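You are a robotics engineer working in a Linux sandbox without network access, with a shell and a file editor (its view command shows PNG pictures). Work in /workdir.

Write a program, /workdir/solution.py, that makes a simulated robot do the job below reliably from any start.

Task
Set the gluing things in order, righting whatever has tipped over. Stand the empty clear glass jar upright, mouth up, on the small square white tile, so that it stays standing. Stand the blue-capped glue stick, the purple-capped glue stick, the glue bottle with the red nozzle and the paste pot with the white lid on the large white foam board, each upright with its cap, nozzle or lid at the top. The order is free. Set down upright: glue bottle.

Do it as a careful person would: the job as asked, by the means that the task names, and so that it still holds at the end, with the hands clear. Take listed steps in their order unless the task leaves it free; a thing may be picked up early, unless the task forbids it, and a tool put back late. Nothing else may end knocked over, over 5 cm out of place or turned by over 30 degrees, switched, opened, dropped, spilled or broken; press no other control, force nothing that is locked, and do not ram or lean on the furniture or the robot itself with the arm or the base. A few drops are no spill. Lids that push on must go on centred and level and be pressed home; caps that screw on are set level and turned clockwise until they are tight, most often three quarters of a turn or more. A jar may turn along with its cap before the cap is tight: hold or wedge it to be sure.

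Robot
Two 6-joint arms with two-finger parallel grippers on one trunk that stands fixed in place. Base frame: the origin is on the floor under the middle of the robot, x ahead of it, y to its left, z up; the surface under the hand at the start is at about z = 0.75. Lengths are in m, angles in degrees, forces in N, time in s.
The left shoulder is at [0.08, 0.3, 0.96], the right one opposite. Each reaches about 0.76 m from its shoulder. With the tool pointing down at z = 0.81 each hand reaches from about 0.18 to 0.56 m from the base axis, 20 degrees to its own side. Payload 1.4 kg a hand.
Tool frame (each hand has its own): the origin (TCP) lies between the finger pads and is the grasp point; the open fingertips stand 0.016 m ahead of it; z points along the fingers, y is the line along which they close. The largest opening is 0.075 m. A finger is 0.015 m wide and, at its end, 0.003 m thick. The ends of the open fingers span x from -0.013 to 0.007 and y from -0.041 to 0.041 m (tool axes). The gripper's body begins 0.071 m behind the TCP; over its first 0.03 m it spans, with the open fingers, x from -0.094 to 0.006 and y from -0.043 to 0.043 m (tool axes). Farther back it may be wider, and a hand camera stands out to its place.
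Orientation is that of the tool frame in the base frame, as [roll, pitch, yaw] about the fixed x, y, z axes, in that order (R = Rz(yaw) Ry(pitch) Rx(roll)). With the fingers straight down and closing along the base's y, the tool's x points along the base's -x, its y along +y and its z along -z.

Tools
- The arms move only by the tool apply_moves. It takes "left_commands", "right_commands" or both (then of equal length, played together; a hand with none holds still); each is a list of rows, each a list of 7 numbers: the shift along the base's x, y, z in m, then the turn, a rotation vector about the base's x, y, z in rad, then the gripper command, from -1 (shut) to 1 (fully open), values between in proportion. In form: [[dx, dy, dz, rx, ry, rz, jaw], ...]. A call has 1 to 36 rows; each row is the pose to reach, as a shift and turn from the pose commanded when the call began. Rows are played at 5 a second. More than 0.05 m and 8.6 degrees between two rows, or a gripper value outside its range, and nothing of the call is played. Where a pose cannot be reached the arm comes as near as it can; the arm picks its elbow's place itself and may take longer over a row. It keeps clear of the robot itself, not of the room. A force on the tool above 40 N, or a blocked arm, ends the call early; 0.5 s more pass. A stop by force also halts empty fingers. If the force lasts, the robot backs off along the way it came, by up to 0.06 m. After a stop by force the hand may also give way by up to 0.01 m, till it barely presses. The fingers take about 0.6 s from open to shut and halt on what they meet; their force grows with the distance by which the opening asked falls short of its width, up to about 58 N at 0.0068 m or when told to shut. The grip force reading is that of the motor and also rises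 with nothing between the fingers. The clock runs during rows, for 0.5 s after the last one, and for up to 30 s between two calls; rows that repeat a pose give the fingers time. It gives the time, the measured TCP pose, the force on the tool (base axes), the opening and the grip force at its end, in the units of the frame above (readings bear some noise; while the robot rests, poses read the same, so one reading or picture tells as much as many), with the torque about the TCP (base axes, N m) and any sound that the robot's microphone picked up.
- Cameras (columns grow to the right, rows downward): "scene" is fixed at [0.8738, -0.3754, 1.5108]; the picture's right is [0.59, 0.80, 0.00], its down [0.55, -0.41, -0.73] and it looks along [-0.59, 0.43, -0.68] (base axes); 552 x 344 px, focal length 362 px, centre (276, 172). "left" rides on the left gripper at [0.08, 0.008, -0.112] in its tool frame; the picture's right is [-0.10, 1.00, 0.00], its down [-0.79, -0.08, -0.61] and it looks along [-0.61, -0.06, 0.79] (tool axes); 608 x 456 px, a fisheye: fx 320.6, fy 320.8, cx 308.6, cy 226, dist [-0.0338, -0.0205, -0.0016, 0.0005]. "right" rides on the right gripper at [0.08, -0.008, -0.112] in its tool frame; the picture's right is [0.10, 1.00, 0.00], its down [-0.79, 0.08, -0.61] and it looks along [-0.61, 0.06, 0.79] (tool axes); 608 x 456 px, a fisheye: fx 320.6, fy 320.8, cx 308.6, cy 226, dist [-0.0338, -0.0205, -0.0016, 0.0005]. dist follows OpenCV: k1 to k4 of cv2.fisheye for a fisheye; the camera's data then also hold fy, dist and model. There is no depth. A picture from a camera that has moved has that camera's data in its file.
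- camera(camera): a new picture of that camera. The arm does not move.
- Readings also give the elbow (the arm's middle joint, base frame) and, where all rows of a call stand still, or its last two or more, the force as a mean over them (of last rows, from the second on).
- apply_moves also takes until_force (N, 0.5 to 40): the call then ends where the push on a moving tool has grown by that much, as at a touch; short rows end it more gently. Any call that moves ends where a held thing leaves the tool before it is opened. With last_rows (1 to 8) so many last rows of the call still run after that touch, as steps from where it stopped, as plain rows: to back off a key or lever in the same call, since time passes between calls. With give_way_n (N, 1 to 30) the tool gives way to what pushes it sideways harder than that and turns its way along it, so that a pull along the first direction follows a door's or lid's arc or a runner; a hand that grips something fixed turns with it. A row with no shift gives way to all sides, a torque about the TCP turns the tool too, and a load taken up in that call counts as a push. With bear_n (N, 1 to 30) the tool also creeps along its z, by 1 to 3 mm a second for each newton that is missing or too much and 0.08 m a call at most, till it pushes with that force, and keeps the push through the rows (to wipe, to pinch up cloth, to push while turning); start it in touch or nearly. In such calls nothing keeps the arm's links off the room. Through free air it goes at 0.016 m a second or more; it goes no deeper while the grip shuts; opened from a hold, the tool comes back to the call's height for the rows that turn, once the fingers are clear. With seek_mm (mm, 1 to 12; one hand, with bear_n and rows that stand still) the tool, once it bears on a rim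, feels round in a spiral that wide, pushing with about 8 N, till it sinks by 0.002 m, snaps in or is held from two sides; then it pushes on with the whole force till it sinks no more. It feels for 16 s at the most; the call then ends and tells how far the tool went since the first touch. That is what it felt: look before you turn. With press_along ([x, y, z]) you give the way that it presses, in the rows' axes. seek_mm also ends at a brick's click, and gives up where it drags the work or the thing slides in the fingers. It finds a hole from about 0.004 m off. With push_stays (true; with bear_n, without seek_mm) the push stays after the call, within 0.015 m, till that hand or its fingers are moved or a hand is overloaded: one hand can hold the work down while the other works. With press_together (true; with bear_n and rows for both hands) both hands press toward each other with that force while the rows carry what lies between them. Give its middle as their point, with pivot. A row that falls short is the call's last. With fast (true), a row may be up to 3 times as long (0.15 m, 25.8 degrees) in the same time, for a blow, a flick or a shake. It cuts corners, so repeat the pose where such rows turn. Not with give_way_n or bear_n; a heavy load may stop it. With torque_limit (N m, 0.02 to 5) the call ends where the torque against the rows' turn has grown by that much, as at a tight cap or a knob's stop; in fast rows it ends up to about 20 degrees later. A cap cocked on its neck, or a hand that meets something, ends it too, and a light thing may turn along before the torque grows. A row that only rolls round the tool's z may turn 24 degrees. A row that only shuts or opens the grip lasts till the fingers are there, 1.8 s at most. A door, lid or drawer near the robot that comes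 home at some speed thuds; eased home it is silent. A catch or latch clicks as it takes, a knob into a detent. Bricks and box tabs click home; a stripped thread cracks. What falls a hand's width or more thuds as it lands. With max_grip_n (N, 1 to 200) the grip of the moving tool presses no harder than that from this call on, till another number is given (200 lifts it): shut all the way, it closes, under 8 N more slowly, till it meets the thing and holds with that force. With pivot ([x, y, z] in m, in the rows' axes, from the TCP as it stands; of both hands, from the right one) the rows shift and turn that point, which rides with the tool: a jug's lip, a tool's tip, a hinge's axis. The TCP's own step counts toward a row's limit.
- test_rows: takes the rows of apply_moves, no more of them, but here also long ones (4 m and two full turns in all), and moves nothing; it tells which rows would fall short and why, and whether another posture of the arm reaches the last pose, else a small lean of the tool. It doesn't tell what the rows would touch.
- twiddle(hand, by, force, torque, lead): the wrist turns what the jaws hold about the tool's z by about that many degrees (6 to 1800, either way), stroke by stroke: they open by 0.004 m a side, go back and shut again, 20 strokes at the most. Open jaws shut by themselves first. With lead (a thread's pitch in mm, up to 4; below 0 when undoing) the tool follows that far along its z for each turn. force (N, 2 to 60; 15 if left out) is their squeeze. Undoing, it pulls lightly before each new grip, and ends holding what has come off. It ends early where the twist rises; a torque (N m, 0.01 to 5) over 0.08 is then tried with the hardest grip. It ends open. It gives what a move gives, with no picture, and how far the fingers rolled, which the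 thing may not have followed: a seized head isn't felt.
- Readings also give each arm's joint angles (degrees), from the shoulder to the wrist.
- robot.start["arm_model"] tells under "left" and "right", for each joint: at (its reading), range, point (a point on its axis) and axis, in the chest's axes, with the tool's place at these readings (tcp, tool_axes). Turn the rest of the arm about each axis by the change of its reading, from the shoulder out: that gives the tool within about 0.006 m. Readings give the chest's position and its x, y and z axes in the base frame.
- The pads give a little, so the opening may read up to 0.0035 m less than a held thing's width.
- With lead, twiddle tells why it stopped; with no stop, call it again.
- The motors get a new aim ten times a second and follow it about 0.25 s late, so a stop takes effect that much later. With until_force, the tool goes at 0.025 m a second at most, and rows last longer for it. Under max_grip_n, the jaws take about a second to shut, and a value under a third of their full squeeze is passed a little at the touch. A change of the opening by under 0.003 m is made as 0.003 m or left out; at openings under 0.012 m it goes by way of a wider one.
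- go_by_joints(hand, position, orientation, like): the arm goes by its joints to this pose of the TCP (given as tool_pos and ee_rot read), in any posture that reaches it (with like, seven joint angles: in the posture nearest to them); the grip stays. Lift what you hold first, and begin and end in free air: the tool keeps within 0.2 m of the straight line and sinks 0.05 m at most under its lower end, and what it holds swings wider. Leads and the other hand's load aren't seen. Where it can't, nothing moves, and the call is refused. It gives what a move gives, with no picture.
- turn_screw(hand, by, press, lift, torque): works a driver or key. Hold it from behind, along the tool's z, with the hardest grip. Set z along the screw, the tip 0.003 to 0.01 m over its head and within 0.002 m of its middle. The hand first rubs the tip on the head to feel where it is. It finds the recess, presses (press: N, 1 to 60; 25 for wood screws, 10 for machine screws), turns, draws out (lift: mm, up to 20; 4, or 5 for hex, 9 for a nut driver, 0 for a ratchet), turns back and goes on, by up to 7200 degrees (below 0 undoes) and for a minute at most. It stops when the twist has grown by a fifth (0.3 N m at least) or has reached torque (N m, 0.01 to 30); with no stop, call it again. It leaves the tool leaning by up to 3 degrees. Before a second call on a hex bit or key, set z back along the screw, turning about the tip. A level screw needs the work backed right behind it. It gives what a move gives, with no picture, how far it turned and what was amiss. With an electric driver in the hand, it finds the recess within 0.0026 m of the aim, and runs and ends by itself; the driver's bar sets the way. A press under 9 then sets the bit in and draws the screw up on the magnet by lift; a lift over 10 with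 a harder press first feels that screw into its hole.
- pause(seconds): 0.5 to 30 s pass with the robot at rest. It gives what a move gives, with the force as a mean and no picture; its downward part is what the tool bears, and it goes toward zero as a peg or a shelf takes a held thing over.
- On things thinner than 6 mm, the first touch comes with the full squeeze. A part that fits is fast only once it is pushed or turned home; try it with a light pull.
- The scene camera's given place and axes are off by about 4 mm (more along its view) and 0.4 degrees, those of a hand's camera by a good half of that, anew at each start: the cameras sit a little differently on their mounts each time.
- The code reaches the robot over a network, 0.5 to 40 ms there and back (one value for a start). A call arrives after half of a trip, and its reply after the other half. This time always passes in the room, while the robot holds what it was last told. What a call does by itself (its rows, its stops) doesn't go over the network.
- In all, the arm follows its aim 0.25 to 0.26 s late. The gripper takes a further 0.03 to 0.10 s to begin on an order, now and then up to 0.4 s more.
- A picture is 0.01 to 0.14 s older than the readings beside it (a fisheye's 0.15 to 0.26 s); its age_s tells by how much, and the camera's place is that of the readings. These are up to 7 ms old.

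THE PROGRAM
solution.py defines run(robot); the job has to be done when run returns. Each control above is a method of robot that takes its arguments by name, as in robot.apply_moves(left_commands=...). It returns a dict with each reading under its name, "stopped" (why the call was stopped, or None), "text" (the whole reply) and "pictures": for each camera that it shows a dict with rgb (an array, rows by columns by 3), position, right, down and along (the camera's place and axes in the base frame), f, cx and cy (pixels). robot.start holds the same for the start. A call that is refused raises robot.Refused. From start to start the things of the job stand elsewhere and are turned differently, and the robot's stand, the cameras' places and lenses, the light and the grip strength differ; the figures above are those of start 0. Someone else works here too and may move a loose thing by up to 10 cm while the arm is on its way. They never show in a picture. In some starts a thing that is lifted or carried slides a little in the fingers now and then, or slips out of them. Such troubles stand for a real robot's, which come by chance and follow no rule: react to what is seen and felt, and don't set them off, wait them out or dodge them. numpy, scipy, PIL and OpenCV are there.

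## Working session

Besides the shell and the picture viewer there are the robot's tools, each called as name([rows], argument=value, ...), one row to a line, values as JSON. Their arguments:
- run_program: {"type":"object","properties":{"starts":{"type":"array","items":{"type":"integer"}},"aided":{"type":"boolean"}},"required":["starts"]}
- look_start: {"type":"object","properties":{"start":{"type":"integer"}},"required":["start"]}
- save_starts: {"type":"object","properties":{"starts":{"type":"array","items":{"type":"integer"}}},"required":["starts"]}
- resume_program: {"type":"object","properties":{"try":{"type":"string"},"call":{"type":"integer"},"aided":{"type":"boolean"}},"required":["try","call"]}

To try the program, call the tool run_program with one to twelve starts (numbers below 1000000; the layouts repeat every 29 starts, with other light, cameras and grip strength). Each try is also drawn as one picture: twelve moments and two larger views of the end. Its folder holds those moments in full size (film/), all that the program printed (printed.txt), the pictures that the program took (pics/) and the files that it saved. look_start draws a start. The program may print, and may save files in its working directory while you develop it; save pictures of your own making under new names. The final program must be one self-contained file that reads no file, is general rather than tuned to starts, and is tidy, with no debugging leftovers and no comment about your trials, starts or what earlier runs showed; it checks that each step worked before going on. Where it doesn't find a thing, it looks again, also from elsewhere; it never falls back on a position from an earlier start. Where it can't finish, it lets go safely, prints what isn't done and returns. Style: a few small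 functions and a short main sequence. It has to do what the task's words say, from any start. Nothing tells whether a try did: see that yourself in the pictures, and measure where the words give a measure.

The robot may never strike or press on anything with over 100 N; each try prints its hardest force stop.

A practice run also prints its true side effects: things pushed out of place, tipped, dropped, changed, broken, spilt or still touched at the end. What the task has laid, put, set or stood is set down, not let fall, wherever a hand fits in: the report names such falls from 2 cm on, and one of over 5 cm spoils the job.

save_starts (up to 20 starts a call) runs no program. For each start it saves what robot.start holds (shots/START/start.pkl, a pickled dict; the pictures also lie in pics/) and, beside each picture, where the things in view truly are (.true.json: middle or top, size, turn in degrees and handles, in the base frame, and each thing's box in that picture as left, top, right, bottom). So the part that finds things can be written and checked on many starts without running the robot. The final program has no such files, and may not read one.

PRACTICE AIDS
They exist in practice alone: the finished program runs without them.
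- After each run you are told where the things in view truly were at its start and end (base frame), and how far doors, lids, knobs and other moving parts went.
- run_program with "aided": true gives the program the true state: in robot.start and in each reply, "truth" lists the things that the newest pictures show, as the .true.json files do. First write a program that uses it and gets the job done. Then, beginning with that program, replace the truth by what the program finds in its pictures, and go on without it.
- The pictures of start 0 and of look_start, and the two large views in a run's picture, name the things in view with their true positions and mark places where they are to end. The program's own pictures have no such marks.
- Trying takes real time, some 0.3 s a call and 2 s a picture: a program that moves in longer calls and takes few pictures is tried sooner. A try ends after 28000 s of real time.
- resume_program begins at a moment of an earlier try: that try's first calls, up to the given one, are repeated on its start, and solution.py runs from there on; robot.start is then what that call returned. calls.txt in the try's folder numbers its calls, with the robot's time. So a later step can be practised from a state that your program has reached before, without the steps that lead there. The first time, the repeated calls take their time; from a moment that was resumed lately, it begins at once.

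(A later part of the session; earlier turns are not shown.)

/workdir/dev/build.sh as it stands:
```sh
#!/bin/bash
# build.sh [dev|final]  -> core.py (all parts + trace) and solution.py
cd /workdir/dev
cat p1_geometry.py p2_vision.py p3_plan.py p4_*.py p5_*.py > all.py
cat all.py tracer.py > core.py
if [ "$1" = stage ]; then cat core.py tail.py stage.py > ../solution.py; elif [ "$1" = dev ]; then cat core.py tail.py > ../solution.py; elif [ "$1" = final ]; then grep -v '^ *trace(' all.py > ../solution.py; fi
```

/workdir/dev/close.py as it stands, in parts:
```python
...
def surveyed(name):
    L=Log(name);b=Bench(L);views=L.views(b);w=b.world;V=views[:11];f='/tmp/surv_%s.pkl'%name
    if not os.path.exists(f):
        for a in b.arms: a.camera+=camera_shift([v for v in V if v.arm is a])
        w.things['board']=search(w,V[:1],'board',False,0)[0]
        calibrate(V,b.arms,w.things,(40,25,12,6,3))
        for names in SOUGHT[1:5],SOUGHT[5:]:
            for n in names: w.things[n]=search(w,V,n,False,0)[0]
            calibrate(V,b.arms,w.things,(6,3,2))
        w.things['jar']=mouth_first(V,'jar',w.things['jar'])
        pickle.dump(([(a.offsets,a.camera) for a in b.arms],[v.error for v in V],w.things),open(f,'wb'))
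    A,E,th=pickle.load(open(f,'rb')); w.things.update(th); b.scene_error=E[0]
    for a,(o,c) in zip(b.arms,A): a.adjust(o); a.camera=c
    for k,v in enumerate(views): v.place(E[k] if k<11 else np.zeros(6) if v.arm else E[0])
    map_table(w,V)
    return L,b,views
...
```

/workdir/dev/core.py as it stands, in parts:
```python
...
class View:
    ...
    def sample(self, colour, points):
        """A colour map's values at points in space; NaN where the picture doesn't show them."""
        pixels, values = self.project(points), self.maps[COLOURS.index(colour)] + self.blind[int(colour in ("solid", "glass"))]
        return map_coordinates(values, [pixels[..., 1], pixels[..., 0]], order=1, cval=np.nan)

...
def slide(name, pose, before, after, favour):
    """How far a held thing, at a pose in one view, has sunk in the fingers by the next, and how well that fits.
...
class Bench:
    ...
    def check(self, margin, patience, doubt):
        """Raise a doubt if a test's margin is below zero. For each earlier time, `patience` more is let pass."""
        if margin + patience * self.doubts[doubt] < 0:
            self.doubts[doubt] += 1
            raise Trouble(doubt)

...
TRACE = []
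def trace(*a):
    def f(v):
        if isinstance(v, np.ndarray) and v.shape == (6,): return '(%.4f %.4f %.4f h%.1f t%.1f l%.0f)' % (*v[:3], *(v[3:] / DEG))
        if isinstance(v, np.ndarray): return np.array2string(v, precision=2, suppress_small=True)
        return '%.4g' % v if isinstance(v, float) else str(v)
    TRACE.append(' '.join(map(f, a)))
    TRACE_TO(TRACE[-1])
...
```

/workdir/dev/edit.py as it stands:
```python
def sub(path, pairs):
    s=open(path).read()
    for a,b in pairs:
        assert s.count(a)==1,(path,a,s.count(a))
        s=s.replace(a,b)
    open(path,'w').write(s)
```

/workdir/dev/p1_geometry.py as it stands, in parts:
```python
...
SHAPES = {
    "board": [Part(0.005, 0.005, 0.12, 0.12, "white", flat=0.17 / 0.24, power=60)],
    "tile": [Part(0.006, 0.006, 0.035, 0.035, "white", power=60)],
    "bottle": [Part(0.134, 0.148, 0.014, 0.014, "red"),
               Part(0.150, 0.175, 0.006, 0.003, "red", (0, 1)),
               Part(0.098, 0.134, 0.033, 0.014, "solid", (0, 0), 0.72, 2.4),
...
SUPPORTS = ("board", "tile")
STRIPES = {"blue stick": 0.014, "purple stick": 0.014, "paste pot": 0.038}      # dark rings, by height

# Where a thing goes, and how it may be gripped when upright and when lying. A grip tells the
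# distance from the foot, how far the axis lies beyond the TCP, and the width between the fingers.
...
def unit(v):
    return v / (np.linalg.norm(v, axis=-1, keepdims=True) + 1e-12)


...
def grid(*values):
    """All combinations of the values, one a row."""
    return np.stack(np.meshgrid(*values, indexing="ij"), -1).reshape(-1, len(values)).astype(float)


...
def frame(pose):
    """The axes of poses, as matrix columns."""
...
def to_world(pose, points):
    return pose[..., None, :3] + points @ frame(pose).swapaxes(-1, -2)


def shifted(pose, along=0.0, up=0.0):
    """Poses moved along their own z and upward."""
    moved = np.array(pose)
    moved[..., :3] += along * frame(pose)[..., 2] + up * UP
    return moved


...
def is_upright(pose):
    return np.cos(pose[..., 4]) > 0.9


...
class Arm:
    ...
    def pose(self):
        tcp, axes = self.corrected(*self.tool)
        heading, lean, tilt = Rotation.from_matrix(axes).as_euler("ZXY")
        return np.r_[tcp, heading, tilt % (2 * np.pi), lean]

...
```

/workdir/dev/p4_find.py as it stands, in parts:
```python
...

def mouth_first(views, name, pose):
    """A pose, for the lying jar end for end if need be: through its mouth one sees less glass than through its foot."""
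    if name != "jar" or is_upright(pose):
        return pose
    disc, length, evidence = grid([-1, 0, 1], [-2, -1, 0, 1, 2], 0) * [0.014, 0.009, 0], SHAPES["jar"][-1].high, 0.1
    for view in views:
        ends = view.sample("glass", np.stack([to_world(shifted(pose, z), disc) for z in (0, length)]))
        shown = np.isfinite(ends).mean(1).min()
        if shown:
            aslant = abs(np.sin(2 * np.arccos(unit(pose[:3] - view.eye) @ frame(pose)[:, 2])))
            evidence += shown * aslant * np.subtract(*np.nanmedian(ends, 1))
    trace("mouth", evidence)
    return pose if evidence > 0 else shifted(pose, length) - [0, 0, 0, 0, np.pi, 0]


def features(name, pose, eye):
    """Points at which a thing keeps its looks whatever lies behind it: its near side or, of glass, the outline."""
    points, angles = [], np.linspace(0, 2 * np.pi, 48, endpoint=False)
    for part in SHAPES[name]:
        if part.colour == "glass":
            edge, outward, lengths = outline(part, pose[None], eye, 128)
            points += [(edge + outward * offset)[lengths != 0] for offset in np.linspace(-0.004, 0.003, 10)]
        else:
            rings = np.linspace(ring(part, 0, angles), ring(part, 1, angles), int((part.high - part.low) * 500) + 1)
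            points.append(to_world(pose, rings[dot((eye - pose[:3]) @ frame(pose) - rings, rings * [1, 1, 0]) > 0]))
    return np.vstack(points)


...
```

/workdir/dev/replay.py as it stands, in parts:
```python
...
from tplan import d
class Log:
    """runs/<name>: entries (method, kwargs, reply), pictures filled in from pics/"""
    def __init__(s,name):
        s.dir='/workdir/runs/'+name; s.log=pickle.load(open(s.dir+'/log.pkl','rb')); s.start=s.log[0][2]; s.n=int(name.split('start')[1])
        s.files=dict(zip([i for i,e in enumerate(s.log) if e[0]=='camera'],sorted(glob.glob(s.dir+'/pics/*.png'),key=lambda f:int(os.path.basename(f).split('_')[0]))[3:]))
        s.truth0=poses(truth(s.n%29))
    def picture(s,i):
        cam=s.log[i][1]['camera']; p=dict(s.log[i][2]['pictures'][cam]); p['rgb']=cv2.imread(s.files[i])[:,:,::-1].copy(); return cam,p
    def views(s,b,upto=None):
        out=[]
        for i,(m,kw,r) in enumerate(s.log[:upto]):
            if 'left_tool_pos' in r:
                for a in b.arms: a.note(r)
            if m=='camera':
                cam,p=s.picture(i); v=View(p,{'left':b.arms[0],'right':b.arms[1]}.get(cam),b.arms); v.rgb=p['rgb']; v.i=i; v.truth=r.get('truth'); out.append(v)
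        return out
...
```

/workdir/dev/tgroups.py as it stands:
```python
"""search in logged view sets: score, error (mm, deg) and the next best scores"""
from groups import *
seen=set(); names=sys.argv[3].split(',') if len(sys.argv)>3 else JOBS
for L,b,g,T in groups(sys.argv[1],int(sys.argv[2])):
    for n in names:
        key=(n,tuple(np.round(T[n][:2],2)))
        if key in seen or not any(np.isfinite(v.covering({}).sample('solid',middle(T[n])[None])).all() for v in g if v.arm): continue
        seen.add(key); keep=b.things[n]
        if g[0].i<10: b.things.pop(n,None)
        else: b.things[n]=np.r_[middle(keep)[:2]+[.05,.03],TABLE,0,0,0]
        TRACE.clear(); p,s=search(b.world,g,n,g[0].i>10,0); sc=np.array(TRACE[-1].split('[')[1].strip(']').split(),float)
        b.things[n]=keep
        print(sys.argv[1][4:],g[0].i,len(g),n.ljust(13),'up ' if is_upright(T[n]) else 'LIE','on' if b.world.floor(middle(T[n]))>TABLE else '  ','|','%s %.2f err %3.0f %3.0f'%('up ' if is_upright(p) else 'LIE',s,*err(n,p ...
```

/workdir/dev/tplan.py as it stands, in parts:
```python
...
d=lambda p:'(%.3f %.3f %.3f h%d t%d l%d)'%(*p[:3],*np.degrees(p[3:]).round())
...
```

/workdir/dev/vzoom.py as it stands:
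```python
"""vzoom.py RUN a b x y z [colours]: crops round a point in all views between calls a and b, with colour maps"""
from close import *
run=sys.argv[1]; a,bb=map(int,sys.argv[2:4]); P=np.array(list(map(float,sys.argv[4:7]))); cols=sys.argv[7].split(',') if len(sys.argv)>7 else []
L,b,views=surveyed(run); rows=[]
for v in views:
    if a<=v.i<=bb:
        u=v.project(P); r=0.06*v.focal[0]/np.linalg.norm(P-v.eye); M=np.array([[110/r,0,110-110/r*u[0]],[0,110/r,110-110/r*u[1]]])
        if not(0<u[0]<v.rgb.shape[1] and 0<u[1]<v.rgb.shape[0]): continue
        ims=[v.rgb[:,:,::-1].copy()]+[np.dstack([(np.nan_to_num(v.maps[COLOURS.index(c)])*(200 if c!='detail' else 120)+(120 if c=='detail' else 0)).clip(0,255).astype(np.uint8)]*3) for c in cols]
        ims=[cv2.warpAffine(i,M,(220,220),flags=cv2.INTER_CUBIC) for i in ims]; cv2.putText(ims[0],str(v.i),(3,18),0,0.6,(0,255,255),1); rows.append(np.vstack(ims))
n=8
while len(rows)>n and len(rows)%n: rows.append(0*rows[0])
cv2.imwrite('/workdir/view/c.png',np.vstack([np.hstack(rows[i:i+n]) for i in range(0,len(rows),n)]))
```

View /workdir/view/c.png

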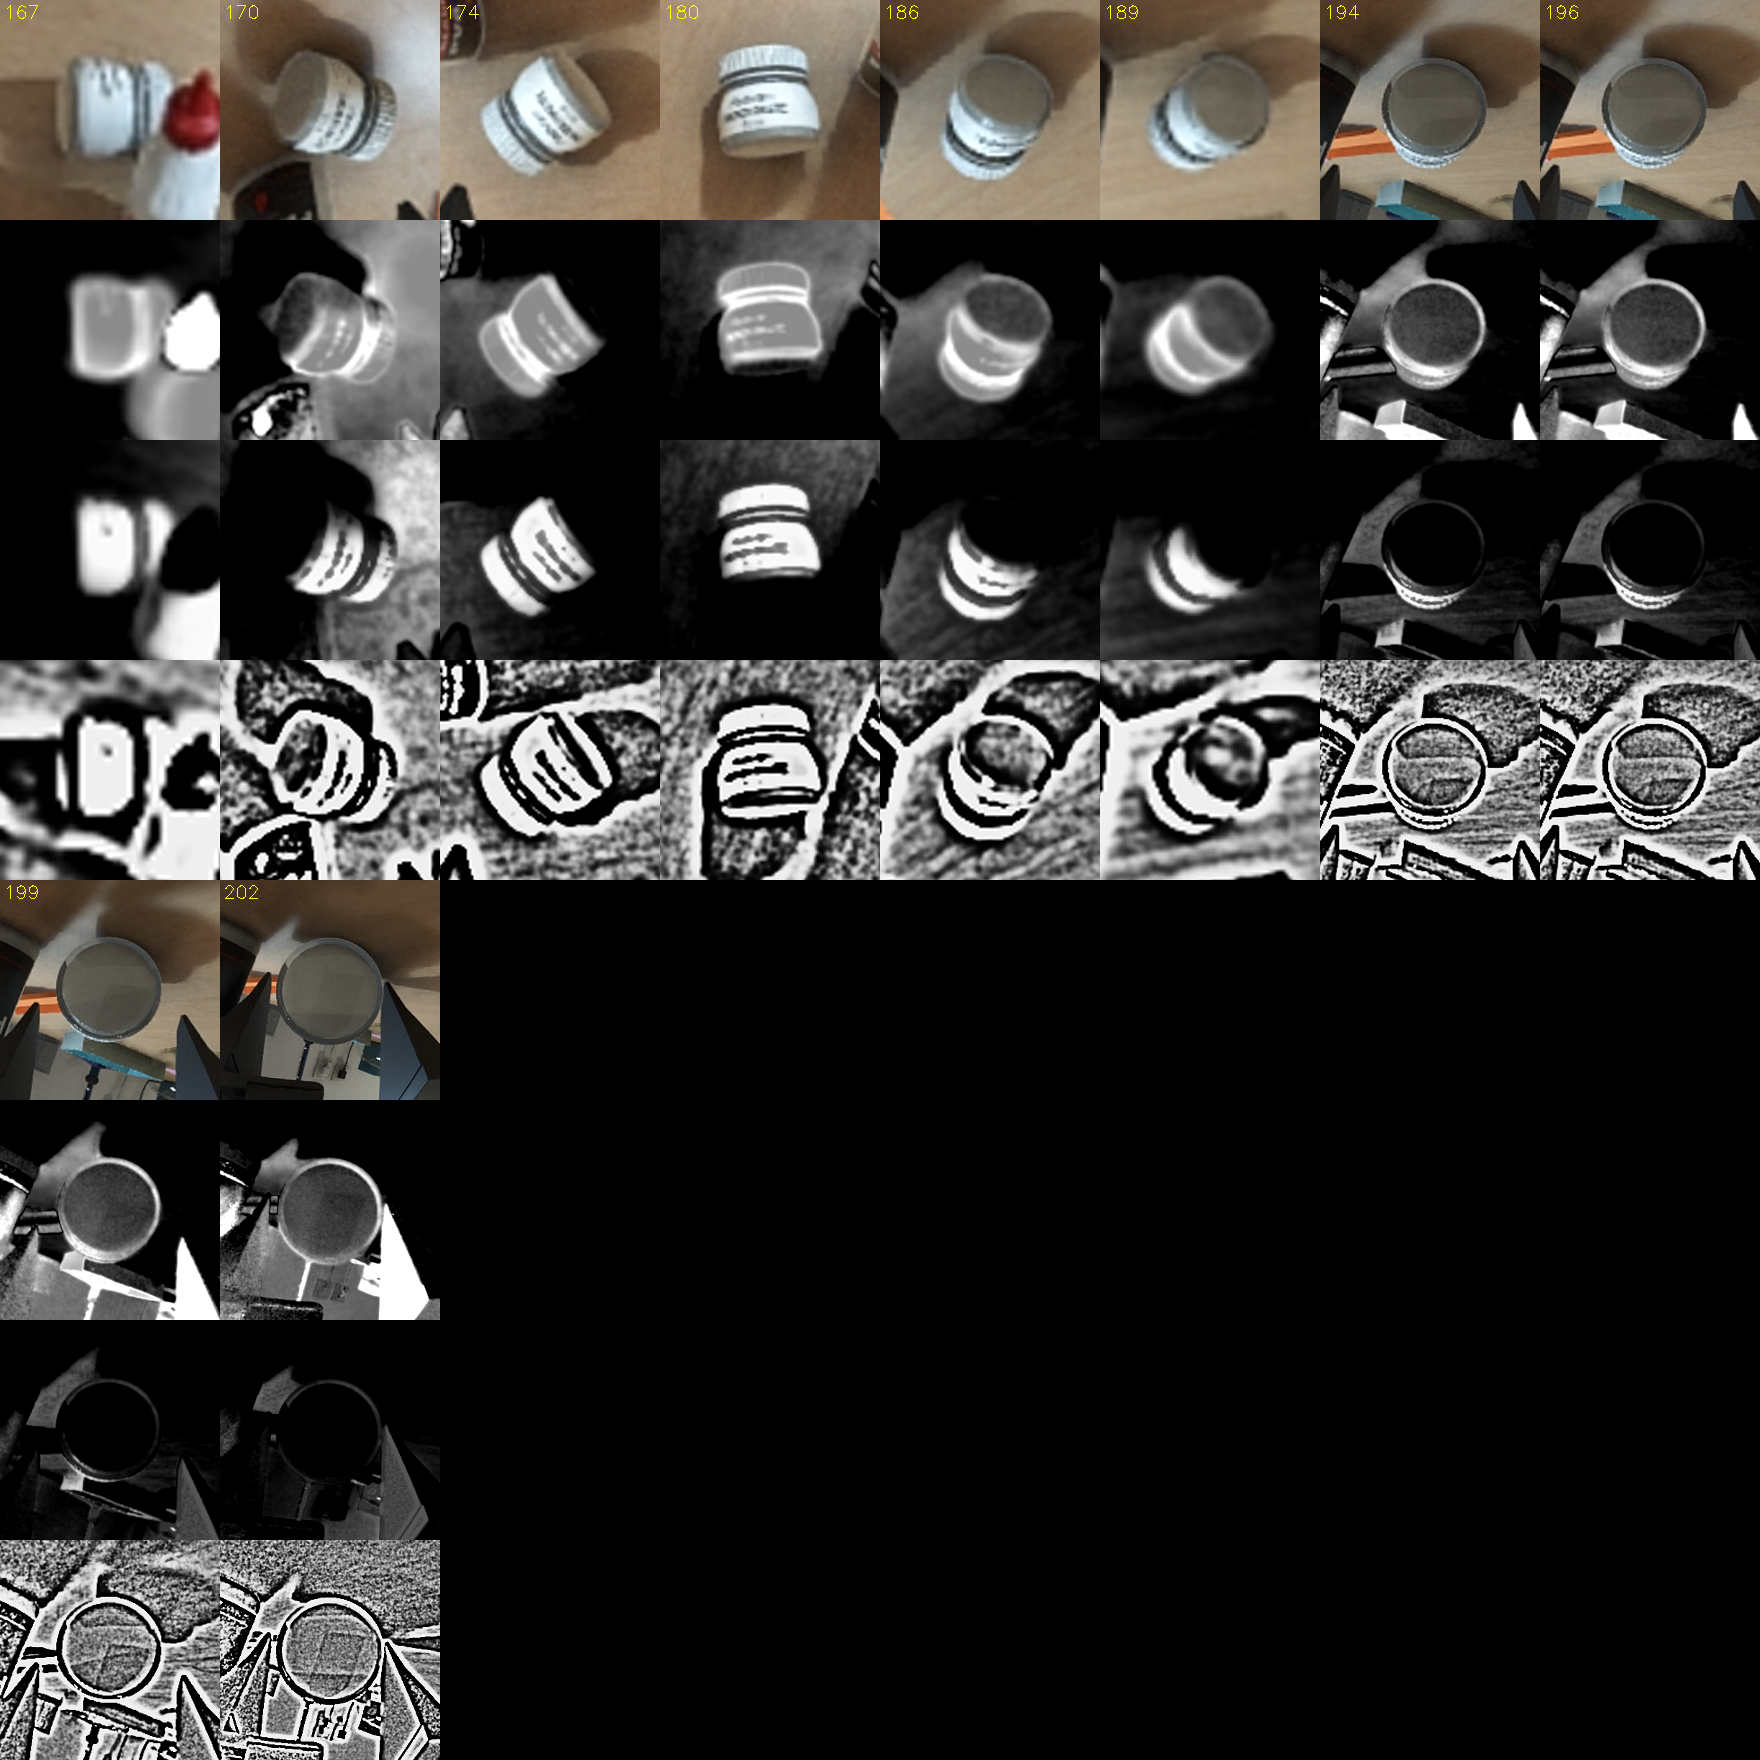

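```bash
cd /workdir/dev && cat > /tmp/e3.py <<'EOF'
from edit import sub
s=open('p4_find.py').read(); a=s.index('def mouth_first'); b=s.index('def features')
s=s[:a]+'''def right_way_round(views, name, pose):
    """A pose, turned end for end if the colours at the ends of a lying jar or pot ask for it."""
    if name not in FOOT_SHOWS or is_upright(pose):
        return pose
    (colour, sign), length = FOOT_SHOWS[name], max(part.high for part in SHAPES[name])
    disc, evidence = grid([-1, 0, 1], [-2, -1, 0, 1, 2], 0) * [0.42, 0.27, 0] * SHAPES[name][0].foot, 0.1
    for view in views:
        ends = view.sample(colour, np.stack([to_world(shifted(pose, z), disc) for z in (0, length)]))
        shown = np.isfinite(ends).mean(1).min()
        if shown:
            aslant = abs(np.sin(2 * np.arccos(unit(pose[:3] - view.eye) @ frame(pose)[:, 2])))
            evidence += sign * shown * aslant * np.subtract(*np.nanmedian(ends, 1))
    trace("mouth", evidence)
    return pose if evidence > 0 else shifted(pose, length) - [0, 0, 0, 0, np.pi, 0]


'''+s[b:]
open('p4_find.py','w').write(s)
sub('p1_geometry.py',[('''# dark rings, by height
''','''# dark rings, by height
FOOT_SHOWS = {"jar": ("glass", 1), "paste pot": ("white", -1)}      # more or less of a colour than the top
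''')])
EOF
PYTHONPATH=. python /tmp/e3.py && sed -i 's/mouth_first/right_way_round/g' p5_job.py close.py mock.py && ./build.sh && python - <<'EOF'
s=open('/workdir/dev/tgroups.py').read()
s=s.replace("        b.things[n]=keep\n","        TRACE.append('-'); q=right_way_round(g,n,p); ev=TRACE[-1]; b.things[n]=keep\n").replace("np.sort(sc)[::-1][1:4],","np.sort(sc)[::-1][1:4],ev,d(p),")
open('/workdir/dev/tgroups.py','w').write(s)
EOF
(for r in 015_start26 014_start16; do python tgroups.py $r 520 "paste pot"; done > /tmp/a.txt 2>&1 &
for r in 014_start19; do python tgroups.py $r 700 "paste pot"; done > /tmp/b.txt 2>&1; wait); cat /tmp/a.txt /tmp/b.txt | grep LIE
```

```text
start26 167 6 paste pot     LIE    | LIE 0.67 err   8 176 [0.64 0.6  0.45] mouth -3.098 (0.532 0.121 0.776 h211 t90 l0)
start16 198 6 paste pot     LIE    | LIE 0.69 err   3   6 [0.61 0.47 0.4 ] mouth 2.543 (0.465 -0.090 0.776 h338 t90 l0)
start16 425 6 paste pot     LIE on | up  0.38 err  37  94 [0.35 0.31 0.24] - (0.394 -0.285 0.750 h0 t0 l0)
start19 240 6 paste pot     LIE    | LIE 0.64 err   0 176 [0.63 0.56 0.46] mouth 0.08168 (0.504 -0.014 0.776 h277 t90 l0)
start19 488 4 paste pot     LIE    | LIE 0.54 err   6   6 [0.51 0.44 0.41] mouth -0.7658 (0.515 -0.088 0.776 h111 t90 l0)
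```

```bash
cd /workdir/dev && python vzoom.py 014_start19 238 262 0.507 -0.039 0.776 white && cp ../view/c.png /tmp/c1.png && python vzoom.py 014_start19 486 503 0.506 -0.065 0.776 white && python -c "
import cv2,numpy as np
a=cv2.imread('/tmp/c1.png');b=cv2.imread('/workdir/view/c.png');w=max(a.shape[1],b.shape[1])
f=lambda i:cv2.copyMakeBorder(i,0,0,0,w-i.shape[1],0)
cv2.imwrite('/workdir/view/c.png',np.vstack([f(a),f(b)]))"
```

```text
bash:  8518 Killed                     python vzoom.py 014_start19 238 262 0.507 -0.039 0.776 white
```

View /workdir/view/c.png

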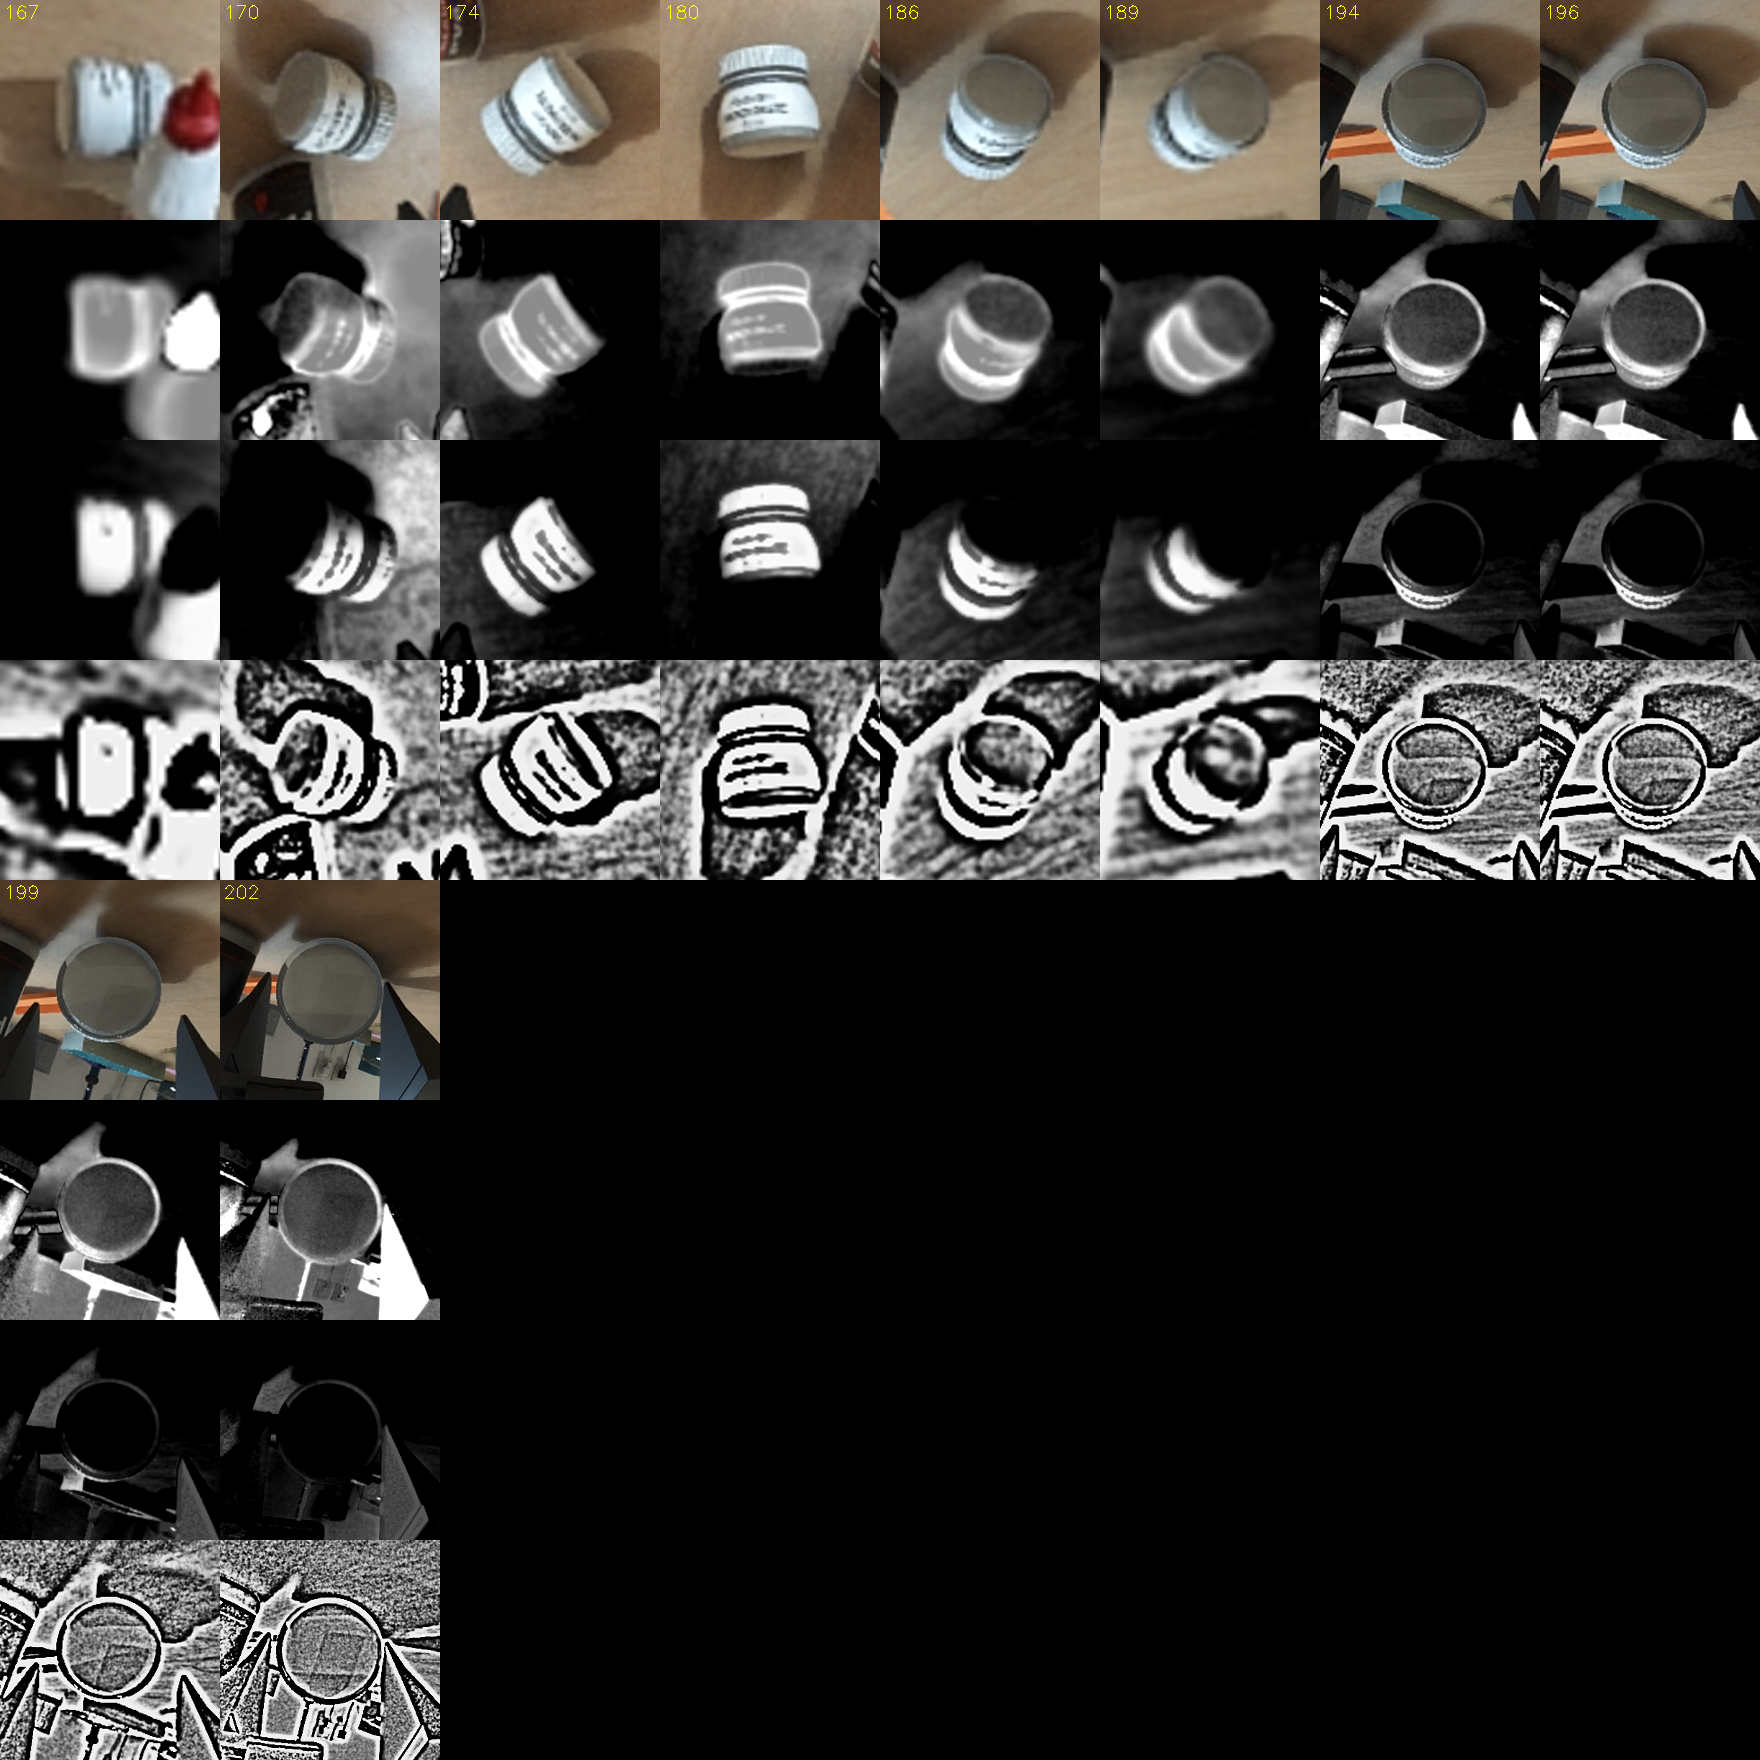

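```bash
cd /workdir/dev && python - <<'EOF'
s=open('replay.py').read()
s=s.replace("            if m=='camera':\n","            if m=='camera' and (len(out)<11 or WANT(i)):\n").replace("class Log:","WANT=lambda i:True\nclass Log:")
open('replay.py','w').write(s)
s=open('vzoom.py').read()
s=s.replace("L,b,views=surveyed(run); rows=[]","import replay; replay.WANT=lambda i:a<=i<=bb\nL,b,views=surveyed(run); rows=[]")
open('vzoom.py','w').write(s)
EOF
python vzoom.py 014_start19 238 262 0.507 -0.039 0.776 white && cp ../view/c.png /tmp/c1.png && python vzoom.py 014_start19 486 503 0.506 -0.065 0.776 white && python -c "
import cv2,numpy as np
a=cv2.imread('/tmp/c1.png');b=cv2.imread('/workdir/view/c.png');w=max(a.shape[1],b.shape[1])
f=lambda i:cv2.copyMakeBorder(i,0,0,0,w-i.shape[1],0)
cv2.imwrite('/workdir/view/d.png',np.vstack([f(a),f(b)]))"
```

```text
(no output)
```

View /workdir/view/d.png

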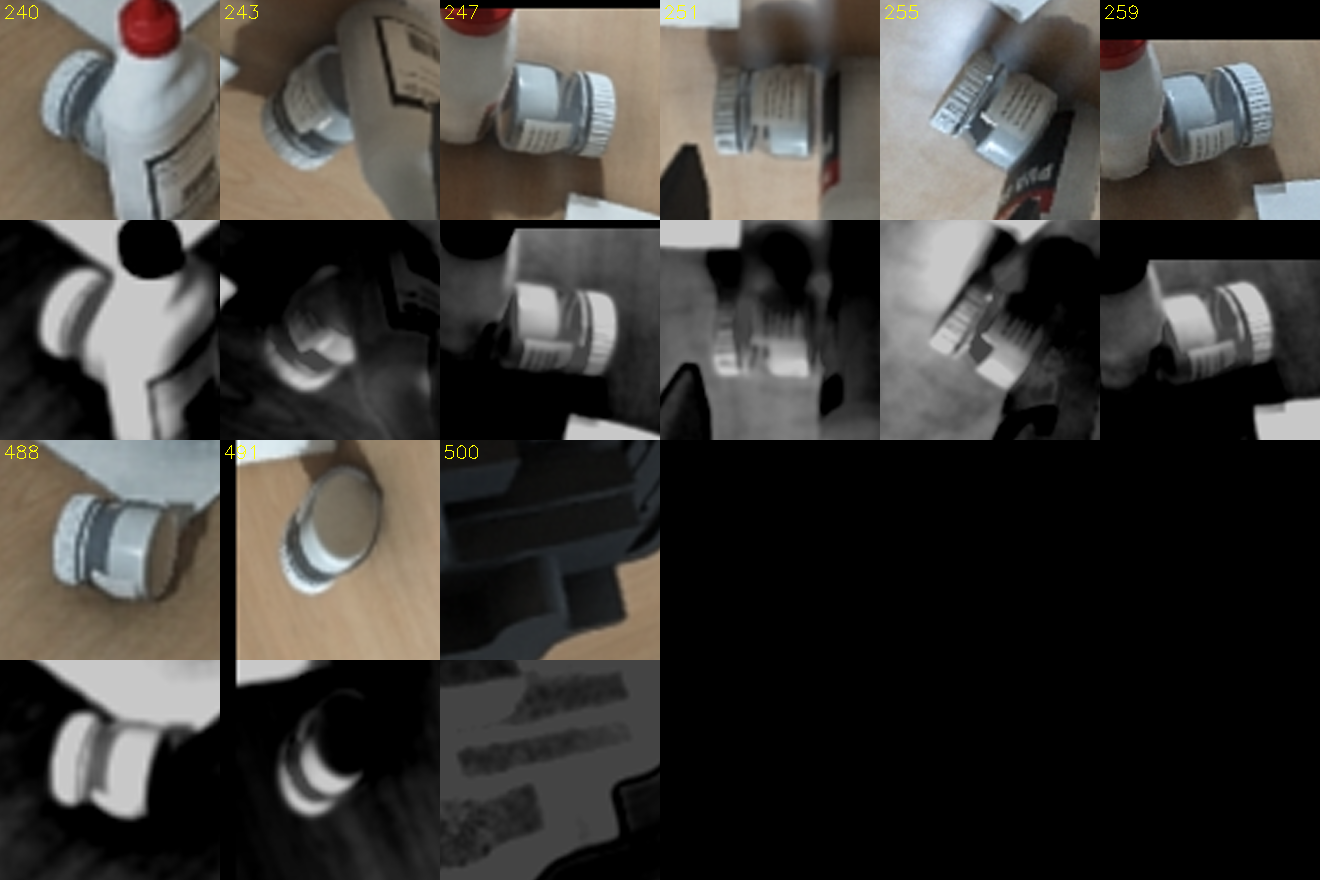

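```bash
cd /workdir/dev
./build.sh dev && (timeout 500 python tload.py 015_start28 6 2>&1 | tail -8 | cut -c1-250 & timeout 500 python tload.py 015_start20 6 2>&1 | tail -8 | cut -c1-250; wait)
```

```text
015_start20 {'moves': 34} highest carry [47. 47.]
015_start28 0  | purple stick 0 no hand can get at the purple stick
015_start28 2 jar(0.577 0.253 0.783 h116 t90 l0) | purple stick 0 no hand can get at the purple stick
015_start28 4 jar(0.568 0.314 0.783 h0 t90 l0) | purple stick 0 no hand can get at the purple stick
015_start28 5 blue stick(0.667 -0.188 0.750 h163 t0 l0) | purple stick 0 no hand can get at the purple stick
015_start28 {'moves': 31, 'no hand can get at the purple stick': 4} highest carry [47. 47.]
```

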